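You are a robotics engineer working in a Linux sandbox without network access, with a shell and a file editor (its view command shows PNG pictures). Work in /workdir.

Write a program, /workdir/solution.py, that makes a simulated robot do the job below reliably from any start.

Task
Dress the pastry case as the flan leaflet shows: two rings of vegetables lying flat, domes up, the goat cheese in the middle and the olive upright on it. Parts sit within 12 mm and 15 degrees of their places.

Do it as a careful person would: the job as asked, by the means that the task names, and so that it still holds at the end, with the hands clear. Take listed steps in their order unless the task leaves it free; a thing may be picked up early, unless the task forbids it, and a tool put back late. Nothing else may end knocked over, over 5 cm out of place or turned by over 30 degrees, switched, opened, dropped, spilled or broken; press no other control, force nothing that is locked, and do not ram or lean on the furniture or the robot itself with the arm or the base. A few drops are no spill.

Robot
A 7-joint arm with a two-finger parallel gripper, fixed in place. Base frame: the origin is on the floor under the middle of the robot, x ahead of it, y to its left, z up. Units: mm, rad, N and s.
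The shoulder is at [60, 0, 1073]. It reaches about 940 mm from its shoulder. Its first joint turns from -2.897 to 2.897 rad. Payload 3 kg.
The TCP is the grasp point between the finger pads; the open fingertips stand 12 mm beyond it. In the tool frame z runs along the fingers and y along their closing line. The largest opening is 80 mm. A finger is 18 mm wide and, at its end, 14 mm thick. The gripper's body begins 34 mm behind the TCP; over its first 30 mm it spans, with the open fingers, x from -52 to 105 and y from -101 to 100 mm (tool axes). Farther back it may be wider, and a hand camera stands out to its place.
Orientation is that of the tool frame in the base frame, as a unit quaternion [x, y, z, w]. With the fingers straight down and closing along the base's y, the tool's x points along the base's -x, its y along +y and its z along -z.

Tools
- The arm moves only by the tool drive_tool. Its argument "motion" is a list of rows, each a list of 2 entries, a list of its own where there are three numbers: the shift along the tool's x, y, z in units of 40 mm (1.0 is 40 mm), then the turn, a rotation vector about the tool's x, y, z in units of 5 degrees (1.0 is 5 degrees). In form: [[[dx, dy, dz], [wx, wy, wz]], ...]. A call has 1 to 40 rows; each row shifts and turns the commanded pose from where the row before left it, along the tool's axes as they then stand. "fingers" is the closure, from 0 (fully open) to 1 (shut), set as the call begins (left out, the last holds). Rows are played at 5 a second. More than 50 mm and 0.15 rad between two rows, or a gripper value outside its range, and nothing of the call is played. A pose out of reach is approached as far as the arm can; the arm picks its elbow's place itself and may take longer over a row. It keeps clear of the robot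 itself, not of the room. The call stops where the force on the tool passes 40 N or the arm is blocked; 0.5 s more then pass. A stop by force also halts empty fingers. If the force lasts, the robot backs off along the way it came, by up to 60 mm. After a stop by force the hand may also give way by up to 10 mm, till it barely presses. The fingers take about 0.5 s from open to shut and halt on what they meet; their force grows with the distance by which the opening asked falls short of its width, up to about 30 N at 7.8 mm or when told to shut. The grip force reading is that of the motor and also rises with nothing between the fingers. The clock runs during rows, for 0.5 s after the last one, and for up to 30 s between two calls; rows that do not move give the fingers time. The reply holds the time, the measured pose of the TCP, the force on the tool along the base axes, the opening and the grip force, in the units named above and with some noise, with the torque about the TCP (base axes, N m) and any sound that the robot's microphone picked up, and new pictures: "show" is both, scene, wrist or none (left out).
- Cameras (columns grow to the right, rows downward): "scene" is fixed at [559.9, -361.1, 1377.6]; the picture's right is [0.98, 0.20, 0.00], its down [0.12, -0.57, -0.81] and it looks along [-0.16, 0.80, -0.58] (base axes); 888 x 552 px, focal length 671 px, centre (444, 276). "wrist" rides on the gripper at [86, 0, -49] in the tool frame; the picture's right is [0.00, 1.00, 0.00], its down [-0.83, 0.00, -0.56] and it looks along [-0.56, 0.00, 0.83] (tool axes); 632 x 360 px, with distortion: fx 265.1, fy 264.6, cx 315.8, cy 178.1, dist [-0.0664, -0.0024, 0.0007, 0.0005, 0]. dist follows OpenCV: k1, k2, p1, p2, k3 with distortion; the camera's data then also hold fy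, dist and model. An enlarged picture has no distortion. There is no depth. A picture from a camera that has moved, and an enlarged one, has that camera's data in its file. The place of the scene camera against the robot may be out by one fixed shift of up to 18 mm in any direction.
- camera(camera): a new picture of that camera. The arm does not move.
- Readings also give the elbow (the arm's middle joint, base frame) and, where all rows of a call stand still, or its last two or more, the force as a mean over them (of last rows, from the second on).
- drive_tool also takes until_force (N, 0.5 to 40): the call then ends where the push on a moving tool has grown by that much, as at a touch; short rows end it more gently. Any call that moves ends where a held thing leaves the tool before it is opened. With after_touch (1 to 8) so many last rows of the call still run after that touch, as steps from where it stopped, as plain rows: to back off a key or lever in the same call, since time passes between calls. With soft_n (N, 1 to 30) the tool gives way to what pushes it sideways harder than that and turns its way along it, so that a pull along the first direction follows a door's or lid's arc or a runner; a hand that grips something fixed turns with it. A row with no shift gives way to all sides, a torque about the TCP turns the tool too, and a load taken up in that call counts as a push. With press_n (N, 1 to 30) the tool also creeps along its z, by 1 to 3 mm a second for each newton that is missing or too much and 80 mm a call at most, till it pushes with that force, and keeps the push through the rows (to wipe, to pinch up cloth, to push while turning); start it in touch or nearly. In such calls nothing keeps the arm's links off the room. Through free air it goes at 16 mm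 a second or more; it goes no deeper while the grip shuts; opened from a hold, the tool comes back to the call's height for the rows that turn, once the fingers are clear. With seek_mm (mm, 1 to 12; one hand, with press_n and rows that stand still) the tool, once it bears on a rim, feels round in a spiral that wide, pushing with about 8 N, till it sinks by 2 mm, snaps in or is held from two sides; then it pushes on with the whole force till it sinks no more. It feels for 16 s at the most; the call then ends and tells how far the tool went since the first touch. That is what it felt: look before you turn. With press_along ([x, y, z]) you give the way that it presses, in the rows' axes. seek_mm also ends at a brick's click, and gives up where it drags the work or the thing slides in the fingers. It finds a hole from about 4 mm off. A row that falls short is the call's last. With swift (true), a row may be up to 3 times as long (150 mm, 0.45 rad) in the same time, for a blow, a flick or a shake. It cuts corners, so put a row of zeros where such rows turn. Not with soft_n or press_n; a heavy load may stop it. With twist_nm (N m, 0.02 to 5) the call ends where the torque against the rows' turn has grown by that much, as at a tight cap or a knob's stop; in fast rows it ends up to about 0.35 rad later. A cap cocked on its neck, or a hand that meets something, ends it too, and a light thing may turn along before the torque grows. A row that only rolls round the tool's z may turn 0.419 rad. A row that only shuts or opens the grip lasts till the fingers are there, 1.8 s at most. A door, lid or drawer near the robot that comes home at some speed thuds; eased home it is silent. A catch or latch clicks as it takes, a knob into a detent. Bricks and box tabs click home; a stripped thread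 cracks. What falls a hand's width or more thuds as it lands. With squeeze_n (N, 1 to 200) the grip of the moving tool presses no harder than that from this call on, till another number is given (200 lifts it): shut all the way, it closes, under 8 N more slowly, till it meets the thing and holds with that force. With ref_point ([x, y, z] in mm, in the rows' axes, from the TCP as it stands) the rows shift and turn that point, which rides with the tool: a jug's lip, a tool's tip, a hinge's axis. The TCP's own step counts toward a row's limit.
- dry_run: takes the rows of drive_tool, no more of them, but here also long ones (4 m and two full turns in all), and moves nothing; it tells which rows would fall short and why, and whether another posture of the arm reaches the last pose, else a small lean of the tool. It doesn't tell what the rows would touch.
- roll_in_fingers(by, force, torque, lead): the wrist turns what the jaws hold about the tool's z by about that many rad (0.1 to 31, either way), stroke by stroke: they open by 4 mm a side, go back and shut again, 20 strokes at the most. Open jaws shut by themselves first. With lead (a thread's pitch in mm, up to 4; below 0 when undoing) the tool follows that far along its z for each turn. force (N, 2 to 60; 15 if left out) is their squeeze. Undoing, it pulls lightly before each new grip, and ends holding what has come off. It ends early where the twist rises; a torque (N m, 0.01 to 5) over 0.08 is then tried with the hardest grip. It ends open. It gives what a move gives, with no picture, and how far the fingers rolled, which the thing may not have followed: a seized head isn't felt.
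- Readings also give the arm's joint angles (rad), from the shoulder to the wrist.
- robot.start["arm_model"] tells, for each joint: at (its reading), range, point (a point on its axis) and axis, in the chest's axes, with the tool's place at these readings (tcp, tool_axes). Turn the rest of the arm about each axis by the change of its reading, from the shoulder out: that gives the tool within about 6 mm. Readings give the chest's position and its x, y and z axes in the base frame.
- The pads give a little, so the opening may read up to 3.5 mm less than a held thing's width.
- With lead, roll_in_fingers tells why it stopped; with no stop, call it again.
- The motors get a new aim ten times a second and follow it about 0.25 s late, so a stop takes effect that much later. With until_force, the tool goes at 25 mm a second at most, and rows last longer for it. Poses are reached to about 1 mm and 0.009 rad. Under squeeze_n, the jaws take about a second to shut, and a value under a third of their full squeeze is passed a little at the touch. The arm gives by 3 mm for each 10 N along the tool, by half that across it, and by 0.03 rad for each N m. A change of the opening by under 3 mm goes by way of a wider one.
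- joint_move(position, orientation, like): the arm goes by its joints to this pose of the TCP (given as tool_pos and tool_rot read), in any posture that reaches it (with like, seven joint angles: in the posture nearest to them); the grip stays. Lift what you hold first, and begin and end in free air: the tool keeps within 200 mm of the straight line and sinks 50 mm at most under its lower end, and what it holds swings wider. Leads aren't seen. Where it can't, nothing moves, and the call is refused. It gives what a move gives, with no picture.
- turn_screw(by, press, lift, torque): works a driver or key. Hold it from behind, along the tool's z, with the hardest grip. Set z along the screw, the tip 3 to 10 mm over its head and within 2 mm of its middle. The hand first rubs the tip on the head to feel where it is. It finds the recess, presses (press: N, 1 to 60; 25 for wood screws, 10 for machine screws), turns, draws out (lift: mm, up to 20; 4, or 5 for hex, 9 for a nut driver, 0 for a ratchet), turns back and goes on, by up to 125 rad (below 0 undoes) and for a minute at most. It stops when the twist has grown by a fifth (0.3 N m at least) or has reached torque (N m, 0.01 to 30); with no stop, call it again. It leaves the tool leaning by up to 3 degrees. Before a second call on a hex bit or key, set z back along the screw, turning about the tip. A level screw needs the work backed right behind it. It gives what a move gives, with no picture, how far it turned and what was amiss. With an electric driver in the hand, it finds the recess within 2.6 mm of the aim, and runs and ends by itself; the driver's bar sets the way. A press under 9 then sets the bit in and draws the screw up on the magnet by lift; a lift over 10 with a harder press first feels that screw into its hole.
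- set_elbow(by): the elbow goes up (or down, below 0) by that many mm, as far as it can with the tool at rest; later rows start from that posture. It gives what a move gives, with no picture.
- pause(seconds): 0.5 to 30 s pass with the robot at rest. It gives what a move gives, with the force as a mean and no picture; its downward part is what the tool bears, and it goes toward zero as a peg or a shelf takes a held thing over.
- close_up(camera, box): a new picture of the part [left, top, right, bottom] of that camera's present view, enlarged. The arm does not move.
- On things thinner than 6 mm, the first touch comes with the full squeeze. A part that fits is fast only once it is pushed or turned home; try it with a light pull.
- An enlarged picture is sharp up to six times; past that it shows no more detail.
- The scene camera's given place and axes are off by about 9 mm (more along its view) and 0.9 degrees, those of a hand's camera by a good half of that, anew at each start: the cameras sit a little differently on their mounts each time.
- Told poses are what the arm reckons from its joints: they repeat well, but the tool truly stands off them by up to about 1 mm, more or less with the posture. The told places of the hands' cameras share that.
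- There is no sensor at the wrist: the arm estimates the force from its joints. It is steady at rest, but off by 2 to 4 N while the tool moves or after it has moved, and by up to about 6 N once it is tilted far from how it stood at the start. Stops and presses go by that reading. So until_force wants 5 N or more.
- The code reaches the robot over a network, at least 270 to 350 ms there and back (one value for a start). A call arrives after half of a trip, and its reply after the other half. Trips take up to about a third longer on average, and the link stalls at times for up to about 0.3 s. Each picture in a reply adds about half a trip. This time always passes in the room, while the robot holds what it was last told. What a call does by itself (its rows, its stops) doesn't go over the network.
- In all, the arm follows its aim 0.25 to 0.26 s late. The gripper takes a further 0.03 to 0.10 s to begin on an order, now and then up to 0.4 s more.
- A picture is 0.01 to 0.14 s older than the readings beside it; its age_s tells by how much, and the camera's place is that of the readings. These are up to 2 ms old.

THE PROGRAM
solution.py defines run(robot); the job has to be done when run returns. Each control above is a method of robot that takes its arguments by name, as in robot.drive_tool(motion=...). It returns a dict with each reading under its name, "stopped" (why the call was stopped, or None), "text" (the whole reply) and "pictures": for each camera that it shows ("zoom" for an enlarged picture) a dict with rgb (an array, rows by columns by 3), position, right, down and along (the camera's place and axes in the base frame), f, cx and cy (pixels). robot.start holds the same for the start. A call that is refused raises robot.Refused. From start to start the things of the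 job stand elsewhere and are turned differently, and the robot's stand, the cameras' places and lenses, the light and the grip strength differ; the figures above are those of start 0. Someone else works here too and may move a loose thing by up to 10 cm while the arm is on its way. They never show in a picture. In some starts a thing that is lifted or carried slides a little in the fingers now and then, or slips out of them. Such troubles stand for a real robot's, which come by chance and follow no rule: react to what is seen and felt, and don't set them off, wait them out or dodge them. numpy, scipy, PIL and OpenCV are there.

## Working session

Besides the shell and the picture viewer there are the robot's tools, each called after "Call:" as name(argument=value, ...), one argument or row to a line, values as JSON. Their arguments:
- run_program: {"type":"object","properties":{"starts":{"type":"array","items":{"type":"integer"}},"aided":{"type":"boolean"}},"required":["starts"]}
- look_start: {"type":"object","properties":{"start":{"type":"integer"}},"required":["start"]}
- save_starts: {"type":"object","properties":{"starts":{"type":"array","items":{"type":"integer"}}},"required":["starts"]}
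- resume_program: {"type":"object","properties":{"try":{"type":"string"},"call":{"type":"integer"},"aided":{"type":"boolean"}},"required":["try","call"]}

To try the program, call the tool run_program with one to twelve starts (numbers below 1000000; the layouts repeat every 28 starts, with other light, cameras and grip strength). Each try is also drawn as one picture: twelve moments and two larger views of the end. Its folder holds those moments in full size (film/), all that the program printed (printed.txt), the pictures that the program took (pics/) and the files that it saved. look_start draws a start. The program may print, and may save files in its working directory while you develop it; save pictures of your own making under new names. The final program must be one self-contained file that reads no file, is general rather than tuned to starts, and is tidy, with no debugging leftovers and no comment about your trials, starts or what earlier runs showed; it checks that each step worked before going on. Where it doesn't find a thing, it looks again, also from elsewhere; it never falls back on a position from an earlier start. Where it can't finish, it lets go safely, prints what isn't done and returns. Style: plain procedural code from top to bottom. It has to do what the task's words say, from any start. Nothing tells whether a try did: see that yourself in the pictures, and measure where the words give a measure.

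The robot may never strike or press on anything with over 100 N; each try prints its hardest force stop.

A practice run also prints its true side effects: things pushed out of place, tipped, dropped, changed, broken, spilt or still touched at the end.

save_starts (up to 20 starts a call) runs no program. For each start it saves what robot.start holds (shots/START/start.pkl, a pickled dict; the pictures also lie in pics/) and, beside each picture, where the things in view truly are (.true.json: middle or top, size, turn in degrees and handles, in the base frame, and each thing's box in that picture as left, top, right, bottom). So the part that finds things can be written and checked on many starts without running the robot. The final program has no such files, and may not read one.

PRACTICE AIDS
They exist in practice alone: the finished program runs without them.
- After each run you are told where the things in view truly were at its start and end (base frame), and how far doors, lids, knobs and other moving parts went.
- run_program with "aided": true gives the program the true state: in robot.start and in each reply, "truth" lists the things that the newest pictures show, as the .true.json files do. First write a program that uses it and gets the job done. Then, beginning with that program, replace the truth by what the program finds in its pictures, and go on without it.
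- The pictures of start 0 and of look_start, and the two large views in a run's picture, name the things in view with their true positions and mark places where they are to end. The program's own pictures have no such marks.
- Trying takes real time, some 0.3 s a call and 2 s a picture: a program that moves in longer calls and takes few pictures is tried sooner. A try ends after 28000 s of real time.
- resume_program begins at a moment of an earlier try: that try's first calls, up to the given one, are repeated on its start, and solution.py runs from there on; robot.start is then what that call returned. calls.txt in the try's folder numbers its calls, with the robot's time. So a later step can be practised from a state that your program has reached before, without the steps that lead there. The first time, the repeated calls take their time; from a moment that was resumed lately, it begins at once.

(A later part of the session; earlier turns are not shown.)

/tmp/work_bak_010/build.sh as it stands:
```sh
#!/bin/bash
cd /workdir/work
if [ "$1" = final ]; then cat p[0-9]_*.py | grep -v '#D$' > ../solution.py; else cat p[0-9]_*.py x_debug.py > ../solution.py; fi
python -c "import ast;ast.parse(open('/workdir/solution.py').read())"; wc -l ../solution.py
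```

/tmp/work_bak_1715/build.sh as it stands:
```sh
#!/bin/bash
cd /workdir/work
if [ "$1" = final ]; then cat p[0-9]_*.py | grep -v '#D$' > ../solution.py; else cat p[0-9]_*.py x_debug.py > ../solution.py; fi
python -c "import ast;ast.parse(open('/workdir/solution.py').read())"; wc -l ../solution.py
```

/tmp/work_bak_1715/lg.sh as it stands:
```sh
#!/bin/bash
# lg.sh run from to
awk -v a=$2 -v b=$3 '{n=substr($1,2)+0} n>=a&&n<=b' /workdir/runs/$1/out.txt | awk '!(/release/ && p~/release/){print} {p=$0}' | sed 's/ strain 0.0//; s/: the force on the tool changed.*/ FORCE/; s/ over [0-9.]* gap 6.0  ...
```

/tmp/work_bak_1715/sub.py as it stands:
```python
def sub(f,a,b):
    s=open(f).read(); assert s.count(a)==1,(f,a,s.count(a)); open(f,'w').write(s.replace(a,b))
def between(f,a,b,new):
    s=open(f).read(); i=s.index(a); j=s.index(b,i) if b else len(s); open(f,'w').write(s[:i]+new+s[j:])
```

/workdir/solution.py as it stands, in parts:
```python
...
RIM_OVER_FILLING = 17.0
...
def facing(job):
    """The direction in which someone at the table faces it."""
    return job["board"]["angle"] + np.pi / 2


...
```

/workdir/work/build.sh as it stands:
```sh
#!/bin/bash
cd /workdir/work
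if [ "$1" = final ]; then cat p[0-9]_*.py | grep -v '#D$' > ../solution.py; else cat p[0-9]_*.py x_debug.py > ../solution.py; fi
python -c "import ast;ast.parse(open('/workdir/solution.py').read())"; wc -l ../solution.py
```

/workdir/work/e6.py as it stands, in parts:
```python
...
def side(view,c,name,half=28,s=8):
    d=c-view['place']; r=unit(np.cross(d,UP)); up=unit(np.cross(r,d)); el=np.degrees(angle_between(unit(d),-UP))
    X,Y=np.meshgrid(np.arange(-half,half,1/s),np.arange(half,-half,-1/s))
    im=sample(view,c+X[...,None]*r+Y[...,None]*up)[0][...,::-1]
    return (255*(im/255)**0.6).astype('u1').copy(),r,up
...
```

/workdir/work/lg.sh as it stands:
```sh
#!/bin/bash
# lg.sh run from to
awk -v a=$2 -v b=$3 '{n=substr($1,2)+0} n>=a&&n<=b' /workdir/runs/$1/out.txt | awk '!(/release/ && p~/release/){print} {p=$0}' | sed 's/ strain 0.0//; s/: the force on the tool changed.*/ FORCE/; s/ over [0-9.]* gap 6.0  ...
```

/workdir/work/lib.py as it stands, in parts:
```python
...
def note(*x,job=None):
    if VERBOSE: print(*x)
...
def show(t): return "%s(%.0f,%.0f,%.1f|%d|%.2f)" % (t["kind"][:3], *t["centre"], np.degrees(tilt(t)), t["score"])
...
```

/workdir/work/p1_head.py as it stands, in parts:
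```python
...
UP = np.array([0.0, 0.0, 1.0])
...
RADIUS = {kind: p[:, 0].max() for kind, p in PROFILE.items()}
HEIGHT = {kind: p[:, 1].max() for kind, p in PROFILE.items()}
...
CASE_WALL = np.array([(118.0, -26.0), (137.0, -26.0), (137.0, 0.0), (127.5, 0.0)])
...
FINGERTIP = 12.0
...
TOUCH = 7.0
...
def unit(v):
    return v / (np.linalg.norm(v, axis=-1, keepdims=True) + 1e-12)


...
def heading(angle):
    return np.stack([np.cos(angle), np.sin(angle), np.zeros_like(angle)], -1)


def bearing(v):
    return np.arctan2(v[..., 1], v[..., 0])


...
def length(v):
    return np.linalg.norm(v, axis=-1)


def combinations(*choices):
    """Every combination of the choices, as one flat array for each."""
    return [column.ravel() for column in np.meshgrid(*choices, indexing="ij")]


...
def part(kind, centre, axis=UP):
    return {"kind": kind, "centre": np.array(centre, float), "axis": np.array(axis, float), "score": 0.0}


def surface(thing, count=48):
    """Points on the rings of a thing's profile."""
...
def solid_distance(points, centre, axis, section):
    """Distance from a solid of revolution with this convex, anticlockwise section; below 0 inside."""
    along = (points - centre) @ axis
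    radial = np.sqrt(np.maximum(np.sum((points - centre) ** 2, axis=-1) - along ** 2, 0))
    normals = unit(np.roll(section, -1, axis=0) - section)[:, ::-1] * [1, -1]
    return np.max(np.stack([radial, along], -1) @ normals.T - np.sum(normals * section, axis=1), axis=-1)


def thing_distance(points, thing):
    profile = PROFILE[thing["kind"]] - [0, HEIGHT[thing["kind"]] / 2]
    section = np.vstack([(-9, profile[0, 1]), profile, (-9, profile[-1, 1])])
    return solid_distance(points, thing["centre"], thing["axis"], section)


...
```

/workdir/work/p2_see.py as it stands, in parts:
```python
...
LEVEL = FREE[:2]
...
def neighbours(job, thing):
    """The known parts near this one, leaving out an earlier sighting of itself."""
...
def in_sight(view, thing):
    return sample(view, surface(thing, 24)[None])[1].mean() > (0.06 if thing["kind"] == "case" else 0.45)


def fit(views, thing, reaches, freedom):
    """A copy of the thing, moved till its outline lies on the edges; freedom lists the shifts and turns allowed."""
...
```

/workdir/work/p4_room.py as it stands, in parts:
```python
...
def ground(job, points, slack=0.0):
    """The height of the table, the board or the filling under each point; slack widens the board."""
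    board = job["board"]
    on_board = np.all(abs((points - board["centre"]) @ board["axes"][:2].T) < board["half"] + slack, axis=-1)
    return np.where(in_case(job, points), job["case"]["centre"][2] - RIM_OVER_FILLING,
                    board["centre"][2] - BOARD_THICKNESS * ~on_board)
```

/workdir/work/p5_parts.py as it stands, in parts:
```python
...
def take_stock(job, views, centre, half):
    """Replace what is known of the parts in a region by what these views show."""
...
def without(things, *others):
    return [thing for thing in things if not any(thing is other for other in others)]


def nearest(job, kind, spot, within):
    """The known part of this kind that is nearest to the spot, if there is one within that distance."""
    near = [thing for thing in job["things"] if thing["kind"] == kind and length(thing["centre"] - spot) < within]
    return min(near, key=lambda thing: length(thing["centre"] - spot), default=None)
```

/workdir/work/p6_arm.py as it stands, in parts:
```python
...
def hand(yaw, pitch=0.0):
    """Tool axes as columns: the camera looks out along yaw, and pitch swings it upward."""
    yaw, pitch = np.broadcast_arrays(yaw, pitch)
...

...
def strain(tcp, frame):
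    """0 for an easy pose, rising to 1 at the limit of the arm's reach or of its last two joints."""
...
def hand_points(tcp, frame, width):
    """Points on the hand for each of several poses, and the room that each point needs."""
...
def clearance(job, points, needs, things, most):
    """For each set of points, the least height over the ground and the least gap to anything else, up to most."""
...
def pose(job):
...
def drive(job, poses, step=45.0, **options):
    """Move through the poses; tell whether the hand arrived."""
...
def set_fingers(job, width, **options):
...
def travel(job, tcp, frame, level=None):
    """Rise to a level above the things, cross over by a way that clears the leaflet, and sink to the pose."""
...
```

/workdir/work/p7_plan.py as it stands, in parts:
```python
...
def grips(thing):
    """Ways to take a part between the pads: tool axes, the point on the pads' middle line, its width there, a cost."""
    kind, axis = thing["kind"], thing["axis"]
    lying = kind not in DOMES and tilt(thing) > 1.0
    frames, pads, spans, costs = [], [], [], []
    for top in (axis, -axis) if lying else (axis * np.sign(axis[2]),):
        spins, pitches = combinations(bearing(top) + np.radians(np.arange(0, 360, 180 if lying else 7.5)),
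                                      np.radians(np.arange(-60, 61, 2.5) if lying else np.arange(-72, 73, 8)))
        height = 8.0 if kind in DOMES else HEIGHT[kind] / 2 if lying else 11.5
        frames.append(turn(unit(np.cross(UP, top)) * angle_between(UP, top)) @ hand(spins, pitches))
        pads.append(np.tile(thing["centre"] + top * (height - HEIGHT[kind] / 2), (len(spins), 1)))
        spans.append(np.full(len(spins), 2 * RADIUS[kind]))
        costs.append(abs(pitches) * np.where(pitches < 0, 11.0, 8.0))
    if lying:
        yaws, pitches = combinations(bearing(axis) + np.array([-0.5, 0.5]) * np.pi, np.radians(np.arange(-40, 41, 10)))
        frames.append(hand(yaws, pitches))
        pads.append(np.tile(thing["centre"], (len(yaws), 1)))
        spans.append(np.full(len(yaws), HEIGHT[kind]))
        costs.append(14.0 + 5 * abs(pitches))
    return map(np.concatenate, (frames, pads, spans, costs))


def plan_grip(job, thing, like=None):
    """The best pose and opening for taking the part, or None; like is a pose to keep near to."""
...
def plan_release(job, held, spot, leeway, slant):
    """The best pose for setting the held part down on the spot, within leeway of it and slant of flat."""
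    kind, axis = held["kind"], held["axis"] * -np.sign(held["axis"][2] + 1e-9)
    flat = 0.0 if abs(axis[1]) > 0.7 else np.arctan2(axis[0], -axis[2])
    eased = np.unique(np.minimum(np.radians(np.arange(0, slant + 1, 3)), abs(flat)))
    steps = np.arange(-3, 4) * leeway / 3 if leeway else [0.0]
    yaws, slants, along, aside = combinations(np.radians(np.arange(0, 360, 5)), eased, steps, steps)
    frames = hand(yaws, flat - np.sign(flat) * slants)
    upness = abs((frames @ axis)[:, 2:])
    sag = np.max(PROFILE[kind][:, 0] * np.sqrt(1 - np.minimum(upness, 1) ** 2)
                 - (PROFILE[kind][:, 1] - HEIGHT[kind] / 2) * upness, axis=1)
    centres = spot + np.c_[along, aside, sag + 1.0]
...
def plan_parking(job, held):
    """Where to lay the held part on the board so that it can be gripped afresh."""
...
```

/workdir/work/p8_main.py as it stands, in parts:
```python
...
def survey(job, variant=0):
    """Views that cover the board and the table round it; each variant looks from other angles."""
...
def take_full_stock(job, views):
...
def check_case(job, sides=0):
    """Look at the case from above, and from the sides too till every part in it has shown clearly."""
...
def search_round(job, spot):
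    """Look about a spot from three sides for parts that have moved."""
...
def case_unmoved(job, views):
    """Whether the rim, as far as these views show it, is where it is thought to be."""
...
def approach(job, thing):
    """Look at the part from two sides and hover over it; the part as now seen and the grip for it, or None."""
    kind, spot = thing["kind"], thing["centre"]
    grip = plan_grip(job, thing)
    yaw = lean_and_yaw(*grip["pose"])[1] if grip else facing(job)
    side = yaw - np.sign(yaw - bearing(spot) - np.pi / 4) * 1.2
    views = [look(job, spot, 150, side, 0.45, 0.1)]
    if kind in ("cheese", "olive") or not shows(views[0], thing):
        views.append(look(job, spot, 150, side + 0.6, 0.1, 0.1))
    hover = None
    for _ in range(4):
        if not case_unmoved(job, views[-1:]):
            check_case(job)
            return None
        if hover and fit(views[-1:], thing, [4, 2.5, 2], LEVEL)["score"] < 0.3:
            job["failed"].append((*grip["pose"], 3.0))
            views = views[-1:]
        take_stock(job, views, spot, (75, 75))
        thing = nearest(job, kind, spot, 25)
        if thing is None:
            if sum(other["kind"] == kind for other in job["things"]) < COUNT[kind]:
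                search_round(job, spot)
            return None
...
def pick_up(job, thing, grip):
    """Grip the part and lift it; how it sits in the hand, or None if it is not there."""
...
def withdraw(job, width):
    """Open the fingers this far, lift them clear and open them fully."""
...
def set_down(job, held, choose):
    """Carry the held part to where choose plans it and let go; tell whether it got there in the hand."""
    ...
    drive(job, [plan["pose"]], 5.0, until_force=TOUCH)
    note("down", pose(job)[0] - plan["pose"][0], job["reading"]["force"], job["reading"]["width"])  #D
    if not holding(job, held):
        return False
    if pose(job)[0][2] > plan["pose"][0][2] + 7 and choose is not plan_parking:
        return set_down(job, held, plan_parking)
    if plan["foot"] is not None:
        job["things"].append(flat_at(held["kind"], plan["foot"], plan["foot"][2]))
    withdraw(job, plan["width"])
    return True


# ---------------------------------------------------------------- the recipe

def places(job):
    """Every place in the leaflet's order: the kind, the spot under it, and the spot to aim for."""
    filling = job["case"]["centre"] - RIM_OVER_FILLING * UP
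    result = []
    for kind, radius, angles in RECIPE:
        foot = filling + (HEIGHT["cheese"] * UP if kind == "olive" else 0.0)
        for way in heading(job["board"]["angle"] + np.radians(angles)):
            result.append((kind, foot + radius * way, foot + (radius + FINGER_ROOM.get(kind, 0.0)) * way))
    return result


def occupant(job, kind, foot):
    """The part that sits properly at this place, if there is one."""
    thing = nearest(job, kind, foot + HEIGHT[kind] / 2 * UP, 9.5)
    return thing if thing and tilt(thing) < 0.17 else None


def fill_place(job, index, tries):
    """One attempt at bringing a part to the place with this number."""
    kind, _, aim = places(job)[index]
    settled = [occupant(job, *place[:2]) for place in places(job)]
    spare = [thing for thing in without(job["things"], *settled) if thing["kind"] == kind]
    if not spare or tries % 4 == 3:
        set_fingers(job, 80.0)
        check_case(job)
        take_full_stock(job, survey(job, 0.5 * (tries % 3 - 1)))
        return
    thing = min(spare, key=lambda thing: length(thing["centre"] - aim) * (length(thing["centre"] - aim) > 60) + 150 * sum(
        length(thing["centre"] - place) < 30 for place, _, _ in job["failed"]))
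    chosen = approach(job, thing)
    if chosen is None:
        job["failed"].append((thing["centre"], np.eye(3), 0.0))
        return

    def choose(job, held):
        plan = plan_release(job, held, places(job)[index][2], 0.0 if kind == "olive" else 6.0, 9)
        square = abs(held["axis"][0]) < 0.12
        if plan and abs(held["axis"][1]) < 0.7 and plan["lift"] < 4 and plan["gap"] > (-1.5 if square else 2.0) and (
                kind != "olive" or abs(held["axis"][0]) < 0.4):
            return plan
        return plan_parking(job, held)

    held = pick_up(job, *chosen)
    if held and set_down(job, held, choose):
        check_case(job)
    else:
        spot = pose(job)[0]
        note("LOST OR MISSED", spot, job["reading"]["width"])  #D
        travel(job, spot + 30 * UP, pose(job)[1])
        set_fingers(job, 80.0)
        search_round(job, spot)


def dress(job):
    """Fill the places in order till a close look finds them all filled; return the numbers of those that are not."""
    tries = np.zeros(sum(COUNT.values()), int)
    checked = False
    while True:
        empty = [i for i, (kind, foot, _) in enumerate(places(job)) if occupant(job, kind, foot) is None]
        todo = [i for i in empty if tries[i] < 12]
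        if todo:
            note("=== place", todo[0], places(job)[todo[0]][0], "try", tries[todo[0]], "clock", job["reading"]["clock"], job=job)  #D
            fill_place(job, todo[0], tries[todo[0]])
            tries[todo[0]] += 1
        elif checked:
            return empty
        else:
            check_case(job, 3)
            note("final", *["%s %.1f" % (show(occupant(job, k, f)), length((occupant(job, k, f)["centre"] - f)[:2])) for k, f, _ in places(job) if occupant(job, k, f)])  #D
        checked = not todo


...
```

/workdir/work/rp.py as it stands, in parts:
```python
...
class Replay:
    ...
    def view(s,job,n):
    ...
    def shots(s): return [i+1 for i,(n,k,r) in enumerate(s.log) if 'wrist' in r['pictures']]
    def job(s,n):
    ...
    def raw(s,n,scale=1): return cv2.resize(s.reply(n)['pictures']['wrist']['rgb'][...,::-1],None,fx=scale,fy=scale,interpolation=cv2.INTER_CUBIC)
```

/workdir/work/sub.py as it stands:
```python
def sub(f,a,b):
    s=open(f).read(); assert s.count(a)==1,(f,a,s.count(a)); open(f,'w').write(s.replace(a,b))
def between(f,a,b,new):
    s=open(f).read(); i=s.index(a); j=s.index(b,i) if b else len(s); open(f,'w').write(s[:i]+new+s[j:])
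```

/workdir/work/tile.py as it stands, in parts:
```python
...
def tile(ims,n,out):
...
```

```bash
cd /workdir/work && cat lib.py | head -30; cat > e52.py <<'E'
from rp import *
R=Replay('015_start68'); job=R.job(342)
ns=[n for n in R.shots() if 342<n<=356]; print(ns)
V={n:R.view(job,n) for n in ns}
t=nearest(job,'mushroom',np.array([414,668,758.7]),20)
for n in ns: print(n, round(fit([V[n]],t,[4,2.5,2],LEVEL)['score'],2), in_sight(V[n],t))
for group in ([344,346],[344,346,348],[348],[352,354,356]):
    j=dict(job,things=list(job['things']))
    if len(group)==3 and group[0]==352: j['things']=without(j['things'],t)
    for n in group: V[n]['job']=j
    take_stock(j,[V[n] for n in group],t['centre'],(75,75) if group[0]<350 else (160,160))
    m=nearest(j,'mushroom',t['centre'],25); print(group, m and (m['centre'],m['score']))
cv2.imwrite('t.png',np.vstack([np.hstack([R.raw(n) for n in g]) for g in ([344,346,348],[352,354,356])]))
E
rm -f t.png; python e52.py
```

```text
import glob
for f in sorted(glob.glob('/workdir/work/p[0-9]_*.py')): exec(compile(open(f).read(),f,'exec'))
from d import *
CAMAX=np.array([[0,1,0],[-0.8269,0,-0.5625],[-0.5625,0,0.8269]])
def tool_of(pic,pos):
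    Rc=np.array([pic['right'],pic['down'],pic['along']]); return np.array(pos,float),Rotation.from_matrix(Rc.T@CAMAX).as_matrix()
def kind_of(t):
    for k in list(COUNT)+['case']:
        if k in t['name']: return k
def draw(view,things,scale=1,box=None):
    im=cv2.resize(view['rgb'][...,::-1]*(0.6+0.4*view['free'][...,None]),None,fx=scale,fy=scale,interpolation=cv2.INTER_CUBIC).clip(0,255).astype('u1').copy()
    for t in things:
        if not in_sight(view,t): continue
        p=(project(view,outline(view,t)[0])+.5)*scale-.5
        for q in p: cv2.circle(im,tuple(np.rint(q).astype(int)),0 if scale<2 else 1,(255,255,0),-1)
        q=(project(view,np.array([t['centre'],t['centre']+t['axis']*20]))+.5)*scale-.5
        cv2.line(im,tuple(np.rint(q[0]).astype(int)),tuple(np.rint(q[1]).astype(int)),(255,0,0),1)
    return im
def crop(view,t,n=220,w=70):
    c=project(view,t['centre']); s=n/(w/np.linalg.norm(t['centre']-view['place'])*view['focal'][0])
    M=np.array([[s,0,n/2-s*c[0]],[0,s,n/2-s*c[1]]])
    im=cv2.warpAffine(view['rgb'][...,::-1]*(0.6+0.4*view['free'][...,None]),M,(n,n),flags=cv2.INTER_CUBIC).clip(0,255).astype('u1').copy()
    p=project(view,outline(view,t)[0])*s+M[:,2]
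    for q in p: cv2.circle(im,tuple(np.rint(q).astype(int)),1,(255,255,0),-1)
    cv2.putText(im,'%s %.2f %d z%.0f'%(t['kind'][:3],t['score'],np.degrees(angle_between(t['axis'],UP)),t['centre'][2]),(2,12),0,0.45,(255,255,255),1)
    return im
def crop_e(view,t,reach=3,n=220,w=70):
    im=crop(view,t,n,w)
    c=project(view,t['centre']); s=n/(w/np.linalg.norm(t['centre']-view['place'])*view['focal'][0])
    sp,o,f,st,_=find_edges(view,t,reach)
[344, 346, 348, 350, 352, 354, 356]
344 0.62 True
346 0.95 True
348 0.48 True
350 0.97 True
352 0.68 True
354 0.61 True
356 0.57 True
[344, 346] (array([414.02, 667.49, 758.71]), np.float64(0.768465705421085))
[344, 346, 348] (array([414.02, 667.49, 758.71]), np.float64(0.768465705421085))
[348] (array([414.48, 668.38, 759.17]), np.float64(0.4592902887144639))
[352, 354, 356] (array([414.18, 667.63, 759.17]), np.float64(0.5999928893529249))
```

```bash
cd /workdir/work && grep -n "def neighbours" -A6 p2_see.py && python - <<'E'
from sub import *
f='p8_main.py'
sub(f,'''    hover = None
    for _ in range(4):
        if not case_unmoved(job, views[-1:]):
            check_case(job)
            return None
''','''    hover, mind_case = None, length(spot - job["case"]["centre"]) < 300
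    for _ in range(5):
        if mind_case and not case_unmoved(job, views[-1:]):
            check_case(job)
            hover, mind_case = None, False
''')
sub(f,'''    withdraw(job, plan["width"])
    return True

''','''    withdraw(job, plan["width"])
    return True


def move_part(job, thing, choose):
    """One attempt at taking the part and setting it down where choose plans it."""
    chosen = approach(job, thing)
    if chosen is None:
        job["failed"].append((thing["centre"], np.eye(3), 0.0))
        return
    held = pick_up(job, *chosen)
    if held and set_down(job, held, choose):
        check_case(job)
        return
    spot, frame = pose(job)
    note("LOST OR MISSED", spot, job["reading"]["width"])  #D
    travel(job, spot + 30 * UP, frame)
    set_fingers(job, 80.0)
    search_round(job, spot)


def nudge(job, thing):
    """Push the part gently with the shut fingers to where it can be gripped, and look where it has gone."""
    push = plan_push(job, thing)
    if push is None:
        return
    start, end, frame = push
    set_fingers(job, 0.0)
    if travel(job, start + 25 * UP, frame) and drive(job, [(start, frame)], 2.0, until_force=TOUCH):
        drive(job, [(end, frame)], 1.2, until_force=TOUCH)
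    tcp = pose(job)[0]
    drive(job, [(tcp + 4 * unit(start - end), frame), (tcp + 40 * UP, frame)], 10.0)
    set_fingers(job, 80.0)
    search_round(job, thing["centre"])


def dig_out(job, kind, spot):
    """Make room for the fingers round a part that is hemmed in, and park it."""
    for _ in range(5):
        thing = nearest(job, kind, spot, 50)
        if thing is None:
            return
        if plan_grip(job, thing):
            move_part(job, thing, plan_parking)
            return
        beside = [other for other in neighbours(job, thing) if plan_grip(job, other)]
        note("dig", show(thing), *map(show, beside))  #D
        if beside:
            move_part(job, min(beside, key=lambda other: length(other["centre"] - thing["centre"])), plan_parking)
        else:
            nudge(job, thing)

''')
between(f,'def fill_place','def dress','''def fill_place(job, index, tries):
    """One attempt at bringing a part to the place with this number, or at clearing the way for that."""
    kind, _, aim = places(job)[index]
    loose = without(job["things"], *[occupant(job, *place[:2]) for place in places(job)])
    spare = [thing for thing in loose if thing["kind"] == kind]
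    in_way = [thing for thing in without(loose, *spare) if length(thing["centre"] - aim) < 46]
    if not spare or tries % 4 == 3:
        set_fingers(job, 80.0)
        check_case(job)
        take_full_stock(job, survey(job, tries + 1))
        return

    def bother(thing):
        distance = length(thing["centre"] - aim)
        return distance * (distance > 60) + 150 * sum(length(thing["centre"] - place) < 30 for place, _, _ in job["failed"])

    def choose(job, held):
        plan = plan_release(job, held, places(job)[index][2], 0.0 if kind == "olive" else 6.0, 9)
        square = abs(held["axis"][0]) < 0.12
        if plan and not crosswise(held) and plan["lift"] < 4 and plan["gap"] > (-1.5 if square else 2.0) and (
                kind != "olive" or abs(held["axis"][0]) < 0.4):
            return plan
        return plan_parking(job, held)

    thing = min(in_way or spare, key=bother)
    if tries and plan_grip(job, thing) is None:
        dig_out(job, thing["kind"], thing["centre"])
    else:
        move_part(job, thing, plan_parking if in_way else choose)


''')
f='p7_plan.py'
sub(f,'''        yaws, pitches = combinations(bearing(axis) + np.array([-0.5, 0.5]) * np.pi, np.radians(np.arange(-40, 41, 10)))
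        frames.append(hand(yaws, pitches))
        pads.append(np.tile(thing["centre"], (len(yaws), 1)))
        spans.append(np.full(len(yaws), HEIGHT[kind]))
        costs.append(14.0 + 5 * abs(pitches))
    return map(np.concatenate, (frames, pads, spans, costs))
''','''        for side, span, most in ((np.pi / 2, HEIGHT[kind], 40), (0.0, 2 * RADIUS[kind], 10)):
            yaws, pitches = combinations(bearing(axis) + side + np.array([0, np.pi]), np.radians(np.arange(-most, most + 1, 10)))
            frames.append(hand(yaws, pitches))
            pads.append(np.tile(thing["centre"], (len(yaws), 1)))
            spans.append(np.full(len(yaws), span))
            costs.append(14.0 + 5 * abs(pitches) + (0.0 if side else 12.0))
    return map(np.concatenate, (frames, pads, spans, costs))


def crosswise(held):
    """Whether the held part lies so far across the fingers that it can only be set down on its side."""
    return abs(held["axis"][2]) < 0.3
''')
sub(f,'flat = 0.0 if abs(axis[1]) > 0.7 else','flat = 0.0 if crosswise(held) else')
open(f,'a').write('''

def plan_push(job, thing):
    """Where the shut fingers start and end to push the part to an easier spot, and the tool's axes; or None."""
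    others, pushes = without(job["things"], thing), []
    for way in heading(np.arange(16) * np.pi / 8):
        moved = dict(thing, centre=thing["centre"] + 13 * way)
        back = np.min((surface(thing) - thing["centre"]) @ way) - 8
        track = thing["centre"] * [1, 1, 0] + np.outer(back + np.array([-6, 4, 14]), way)
        frames = hand(bearing(way) + np.array([0, np.pi]))
        frames = np.tile(frames[strain(thing["centre"], frames).argmin()], (3, 1, 1))
        track[:, 2] = 2.0 - clearance(job, *hand_points(track, frames, 0.0), others, 3.0)[0].min()
        points = surface(moved)
        blocked = (np.any(points[:, 2] < ground(job, points) - 4) or strain(track, frames).max() >= 1
                   or track[0, 2] - FINGERTIP > points[:, 2].max() - 2.5
                   or clearance(job, *hand_points(track, frames, 0.0), others, 3.0)[1].min() < 0.5)
        grip = None if blocked else plan_grip(dict(job, things=others), moved)
        if grip:
            rolling = length(np.cross(way, thing["axis"] * [1, 1, 0]))
            pushes.append((grip["cost"] + 8 * rolling, track[0], track[-1], frames[0]))
    return min(pushes, key=lambda push: push[0])[1:] if pushes else None
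''')
E
cat e51.py | head -40
```

```text
148:def neighbours(job, thing):
149-    """The known parts near this one, leaving out an earlier sighting of itself."""
150-    def beside(other):
151-        apart = other["centre"] - thing["centre"]
152-        distinct = abs(apart[2]) > 13 or length(apart) > 0.65 * (RADIUS[other["kind"]] + RADIUS[thing["kind"]])
153-        return distinct and length(apart) < 65
154-
from rp import *
for s in (94,41,91,40,39,88,90,36,68,37,63,84):
    R=Replay('015_start%d'%s); job=R.job(40); b=job['board']; true=list(job['things'])
    if s in (40,68): true.append(part('aubergine',[369,200,766]))
    o=[]
    for lo in (20,0):
        V=[R.view(job,n) for n in R.shots() if lo<n<38]; m=[]
        for k in COUNT:
            c=candidates(job,V,k,b['centre']+35*b['axes'][1],b['half']+[130,100])
            d=[length((c-t['centre'])[:,:2]) for t in true if t['kind']==k]
            m+=['%s MISS %.0f'%(k[:3],x.min()) for x in d if x.min()>19]+['%s rank %d/%d'%(k[:3],x.argmin(),len(c)) for x in d if x.min()<=19 and x.argmin()>COUNT[k]+3]
        o.append(m)
    print(s,o)
```

```bash
cd /workdir/work && cat > e53.py <<'E'
from rp import *
import time
def note(*a,**k): pass
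def show(t): return ''
def show_pose(p,f): return ''
R=Replay('015_start36'); job=R.job(10000); b=job['board']
print(b['centre'],b['half'],len(job['things']))
others=[t for t in job['things'] if t['kind']!='olive']
for name,al,side in (('back',200,1),('front',200,-1),('back',-150,1)):
  for ang in (0,20,45,70,90):
    ax=heading(b['angle']+np.radians(ang))
    o=part('olive',b['centre']+al*b['axes'][0]-3.5*UP,ax)
    ext=((surface(o)-o['centre'])@b['axes'][1]).max()
    o['centre']=o['centre']+side*(b['half'][1]+ext+0.3)*b['axes'][1]
    j=dict(job,things=others+[o]); t0=time.time()
    g=plan_grip(j,o); p=None if g else plan_push(j,o)
    print(name,ang,o['centre'].round(),'grip %.1f'%g['cost'] if g else None, p and (((p[0]-o['centre'])@b['axes'].T).round(1),((p[1]-o['centre'])@b['axes'].T).round(1)),'%.1fs'%(time.time()-t0))
c=job['case']['centre']-17*UP
rng=np.random.default_rng(0); n=0;ok=0
while n<25:
    r=rng.uniform(25,118); a=rng.uniform(0,6.3); o=part('olive',c+r*heading(a)+8.5*UP,heading(rng.uniform(0,6.3)))
    s=surface(o)
    if min(thing_distance(s,t).min() for t in others)<0 or solid_distance(s,job['case']['centre'],UP,CASE_WALL).min()<0: continue
    n+=1; j=dict(job,things=others+[o]); k=0
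    while not plan_grip(j,o) and k<5:
        beside=[t for t in neighbours(j,o) if plan_grip(j,t)]
        if not beside: print('  stuck',plan_push(j,o) is not None); break
        j['things']=without(j['things'],min(beside,key=lambda t:length(t['centre']-o['centre']))); k+=1
    g=plan_grip(j,o); print('r %.0f removed %d'%(r,k), g and round(g['cost'],1))
E
python e53.py
```

```text
[291.3  531.52 762.53] [429.  163.5] 20
back 0 [555. 514. 759.] grip 14.0 None 0.3s
back 20 [556. 514. 759.] None (array([ -9.5, -22.5,  17.5]), array([-1.7, -4.1, 17.5])) 2.1s
back 45 [556. 515. 759.] None None 1.6s
back 70 [557. 515. 759.] None (array([ -9.4, -22.3,  17.5]), array([-1.6, -3.9, 17.5])) 1.3s
back 90 [556. 515. 759.] grip 12.8 None 0.1s
front 0 [313. 268. 759.] grip 14.0 None 0.3s
front 20 [312. 268. 759.] None (array([ 9.5, 22.5, 17.5]), array([ 1.7,  4.1, 17.5])) 2.6s
front 45 [311. 267. 759.] None None 1.7s
front 70 [311. 267. 759.] None (array([ 9.4, 22.3, 17.5]), array([ 1.6,  3.9, 17.5])) 1.7s
front 90 [312. 267. 759.] grip 10.2 None 0.2s
back 0 [306. 760. 759.] grip 16.6 None 0.1s
back 20 [306. 760. 759.] None None 0.1s
back 45 [307. 761. 759.] None None 0.2s
back 70 [307. 761. 759.] None None 0.2s
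back 90 [307. 761. 759.] grip 11.5 None 0.1s
r 63 removed 2 11.7
r 64 removed 2 15.9
r 70 removed 4 5.6
  stuck False
r 110 removed 3 None
r 62 removed 1 33.5
r 32 removed 2 32.2
r 111 removed 2 29.4
r 69 removed 4 8.4
r 60 removed 2 13.1
r 54 removed 1 14.2
r 60 removed 2 30.6
r 63 removed 2 12.3
r 60 removed 2 19.9
r 32 removed 2 10.7
r 32 removed 2 13.1
r 50 removed 0 29.0
r 54 removed 0 45.4
r 30 removed 2 9.5
r 111 removed 2 18.1
r 36 removed 2 19.8
r 35 removed 2 5.5
r 37 removed 2 10.5
r 71 removed 3 12.0
r 30 removed 2 10.0
r 66 removed 2 8.9
```

```bash
cd /workdir/work && python - <<'E'
from sub import *
between('p7_plan.py','def plan_push',None,'''def plan_push(job, thing):
    """Where the shut fingers start and end to push the part out into the open, and the tool's axes; or None."""
    others, shape, pushes = without(job["things"], thing), surface(thing) - thing["centre"], []
    ring = (RADIUS[thing["kind"]] + 22) * heading(np.arange(48) * np.pi / 24) + (shape[:, 2].min() + 5) * UP

    def free_share(centre):
        return np.mean(np.min(clearance(job, (centre + ring)[:, None], 0.0, others, 3.0), axis=0) > 0)

    for angle, quarter in zip(*combinations(np.arange(16) * np.pi / 8, np.arange(4))):
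        way, frames = heading(angle), hand(np.full(3, angle + quarter * np.pi / 2))
        behind = np.min(shape @ way) - (15 if quarter % 2 else 8)
        track = thing["centre"] * [1, 1, 0] + np.outer(behind + np.array([-5, 5, 16]), way)
        track[:, 2] = 2.0 - clearance(job, *hand_points(track, frames, 0.0), others, 3.0)[0].min()
        gap = clearance(job, *hand_points(track, frames, 0.0), others, 3.0)[1].min()
        bite = thing["centre"][2] + shape[:, 2].max() + FINGERTIP - track[0, 2]
        gain = free_share(thing["centre"] + 14 * way) - free_share(thing["centre"])
        if gain > 0 and gap > 0.5 and bite > 2.5 and strain(track, frames).max() < 1:
            rolling = length(np.cross(way, thing["axis"] * [1, 1, 0]))
            pushes.append((gain * (1 - 0.4 * rolling) + 0.01 * gap, track[0], track[-1], frames[0]))
    return max(pushes, key=lambda push: push[0])[1:] if pushes else None
''')
E
python e53.py | grep -v removed
```

```text
[291.3  531.52 762.53] [429.  163.5] 20
back 0 [555. 514. 759.] grip 14.0 None 0.3s
back 20 [556. 514. 759.] None (array([ -9.1, -21.6,  17.5]), array([-1. , -2.3, 17.5])) 0.6s
back 45 [556. 515. 759.] None (array([ -0.1, -23.6,  17.5]), array([-0. , -2.6, 17.5])) 0.5s
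back 70 [557. 515. 759.] None (array([ -0.2, -24.1,  17.5]), array([-0. , -3.1, 17.5])) 0.5s
back 90 [556. 515. 759.] grip 12.8 None 0.2s
front 0 [313. 268. 759.] grip 14.0 None 0.3s
front 20 [312. 268. 759.] None (array([ 9.1, 21.6, 17.5]), array([ 1. ,  2.3, 17.5])) 0.7s
front 45 [311. 267. 759.] None (array([ 0.1, 23.6, 17.5]), array([ 0. ,  2.6, 17.5])) 0.5s
front 70 [311. 267. 759.] None (array([ 0.2, 24.1, 17.5]), array([ 0. ,  3.1, 17.5])) 0.5s
front 90 [312. 267. 759.] grip 10.2 None 0.2s
back 0 [306. 760. 759.] grip 16.6 None 0.1s
back 20 [306. 760. 759.] None (array([-11.8, -28.1,  17.5]), array([-3.7, -8.7, 17.5])) 0.4s
back 45 [307. 761. 759.] None (array([ -0.2, -30.6,  17.5]), array([-0.1, -9.6, 17.5])) 0.5s
back 70 [307. 761. 759.] None (array([ -0.2, -31.1,  17.5]), array([ -0.1, -10.1,  17.5])) 0.5s
back 90 [307. 761. 759.] grip 11.5 None 0.1s
  stuck True
```

```bash
cd /workdir/work && cat x_stage1.py | head -50; ls -la ../runs | tail -32; ./lg.sh 015_start84 470 600 200 | grep -v "held\|release"; tail -5 ../runs/015_start84/calls.txt | cut -c1-200
```

```text
import pickle
def run(robot):
    job={"robot":robot,"reading":robot.start,"mount":np.zeros(6),"things":[]}
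    LOG=[]; out=open('out.txt','w')
    cam=robot.camera
    class R:
        start=robot.start
        def __getattr__(s,k): return getattr(robot,k)
        def camera(s,**k):
            r=cam(**k); LOG.append((TAG[0],r['pictures'][k['camera']],job['reading']['width'],r.get('truth'))); return r
        def drive_tool(s,**k):
            r=robot.drive_tool(**k)
            if r['stopped']: print('STOP',TAG,r['stopped'],file=out)
            return r
    TAG=['find']; job['robot']=R()
    c=locate_case(job); TAG[0]='over'
    views=overview(job,c)
    sc,c=spot_case(views,c,250,c[2]+np.arange(-90,60,8))
    map_table(job,views,c-20*UP)
    print(sc,c,job['case'],job['board'],job['leaflet'],file=out)
    TAG[0]='cal'; a=job['board']['angle']+np.pi/2; C=job['case']['centre']-17*UP
    cal=[look(job,C,h,a+y,off-p,p) for y,p,h,off in ((0,0.3,300,0.3),(-1.4,0,140,0.5),(-0.5,0.45,170,0.25),(0.4,-0.2,230,0.45),(1.6,0,140,0.5))]
    res=calibrate(cal,C); print(res,file=out)
    job['mount']=res[0]; C[2]=res[1]
    for v in views: aim_view(v,res[0])
    map_table(job,views+cal,C)
    print(job['case'],job['board'],job['leaflet'],file=out)
    TAG[0]='survey'; B=job['board']
    for u,v,y,sl in ((-350,-100,1.4,.3),(-330,110,0.4,.35),(-110,170,0.0,.3),(110,170,0,.3),(350,110,-0.4,.35),(370,-100,-1.2,.3),(220,-170,0.0,.25),(0,-170,0,.25),(-220,-170,0.0,.25)):
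        look(job,B['centre']+np.array([u,v,0])@B['axes'],260,a+y,sl,0.1)
    tcp,fr=pose(job); print(job['reading']['clock'],file=out)
    pickle.dump(dict(log=LOG,job={k:v for k,v in job.items() if k not in('robot','reading')},start=robot.start),open('log.pkl','wb'))
drwxr-xr-x  4 agent agent 4096 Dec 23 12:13 009_start10
drwxr-xr-x  4 agent agent 4096 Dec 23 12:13 009_start12
drwxr-xr-x  4 agent agent 4096 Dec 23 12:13 009_start13
drwxr-xr-x  4 agent agent 4096 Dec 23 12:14 009_start3
drwxr-xr-x  4 agent agent 4096 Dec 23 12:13 009_start4
drwxr-xr-x  4 agent agent 4096 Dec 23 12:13 009_start6
drwxr-xr-x  4 agent agent 4096 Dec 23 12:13 009_start8
drwxr-xr-x  4 agent agent 4096 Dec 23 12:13 009_start9
drwxr-xr-x  4 agent agent 4096 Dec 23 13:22 010_start6
drwxr-xr-x  4 agent agent 4096 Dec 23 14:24 011_start1
drwxr-xr-x  4 agent agent 4096 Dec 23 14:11 011_start6
drwxr-xr-x  4 agent agent 4096 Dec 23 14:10 011_start8
drwxr-xr-x  4 agent agent 4096 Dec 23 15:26 012_start0
drwxr-xr-x  4 agent agent 4096 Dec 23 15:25 012_start1
drwxr-xr-x  4 agent agent 4096 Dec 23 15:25 012_start2
drwxr-xr-x  4 agent agent 4096 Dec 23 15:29 012_start3
drwxr-xr-x  4 agent agent 4096 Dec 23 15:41 012_start4
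drwxr-xr-x  4 agent agent 4096 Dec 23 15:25 012_start5
drwxr-xr-x  4 agent agent 4096 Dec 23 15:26 012_start7
drwxr-xr-x  4 agent agent 4096 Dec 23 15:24 012_start9
drwxr-xr-x  4 agent agent 4096 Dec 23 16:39 015_start36
drwxr-xr-x  4 agent agent 4096 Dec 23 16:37 015_start37
drwxr-xr-x  4 agent agent 4096 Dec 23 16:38 015_start39
drwxr-xr-x  4 agent agent 4096 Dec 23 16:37 015_start40
drwxr-xr-x  4 agent agent 4096 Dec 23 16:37 015_start41
drwxr-xr-x  4 agent agent 4096 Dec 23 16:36 015_start63
drwxr-xr-x  4 agent agent 4096 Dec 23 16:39 015_start68
drwxr-xr-x  4 agent agent 4096 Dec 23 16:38 015_start84
drwxr-xr-x  4 agent agent 4096 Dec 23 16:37 015_start88
drwxr-xr-x  4 agent agent 4096 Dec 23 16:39 015_start90
drwxr-xr-x  4 agent agent 4096 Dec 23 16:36 015_start91
drwxr-xr-x  4 agent agent 4096 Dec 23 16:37 015_start94
446 931.2 s drive_tool
447 931.6 s camera
448 937.0 s drive_tool
449 937.3 s camera
450 942.3 s drive_tool
```

```bash
cd /workdir/work && cat > x_stage2.py <<'E'

_dress = dress
def _take(job, kind, k=0):
    thing = [t for t in job["things"] if t["kind"] == kind][k]
    chosen = approach(job, thing)
    return chosen and pick_up(job, *chosen)
def _stage(job):
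    rng = np.random.default_rng(int(job["robot"].start["pictures"]["wrist"]["rgb"].astype(int).sum()))
    mode = rng.integers(4); b = job["board"]; c = job["case"]["centre"] - RIM_OVER_FILLING * UP
    note("STAGE", mode, job=job)
    if mode in (0, 2, 3):
        held = _take(job, "olive" if mode == 0 else ("mushroom", "tomato", "courgette")[rng.integers(3)], rng.integers(3) if mode else 0)
        if not held: return
        spot = c + rng.uniform(30, 90) * heading(rng.uniform(0, 6.3))
        travel(job, spot + 48 * UP, hand(bearing(spot), 0.25 if mode < 3 else 0.6))
        set_fingers(job, 80.0); search_round(job, spot)
    else:
        held = _take(job, "olive")
        if not held: return
        along = (c - b["centre"]) @ b["axes"][0]
        edge = b["centre"] + np.array([min(along + 230, 330), b["half"][1], -12]) @ b["axes"]
        spot = edge + 38 * b["axes"][1]
        travel(job, spot + 26 * UP, hand(facing(job) + rng.uniform(0.4, 1.1) * rng.choice([-1, 1]), 0.8))
        withdraw(job, 40.0); search_round(job, spot)
        o = nearest(job, "olive", spot, 80)
        if o:
            y = (surface(o) - edge) @ b["axes"][1]; fr = hand(facing(job)); p = o["centre"] * [1, 1, 0] + (edge[2] + 14.5) * UP
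            s = p + (y.max() - (o["centre"] - edge) @ b["axes"][1] + 12) * b["axes"][1]
            set_fingers(job, 0.0); travel(job, s + 20 * UP, fr); drive(job, [(s, fr)], 3.0)
            e = s - (y.min() + 4) * b["axes"][1]
            drive(job, [(e, fr)], 1.5); drive(job, [(e + 4 * b["axes"][1], fr), (e + 40 * UP, fr)], 10.0)
            set_fingers(job, 80.0); search_round(job, spot)
def dress(job):
    empty = _dress(job)
    if empty: return empty
    _stage(job)
    return _dress(job)
E
./build.sh && cat x_stage2.py >> ../solution.py && python -c "import ast;ast.parse(open('/workdir/solution.py').read())"; python -m pyflakes ../solution.py 2>/dev/null | head
```

```text
1514 ../solution.py
```

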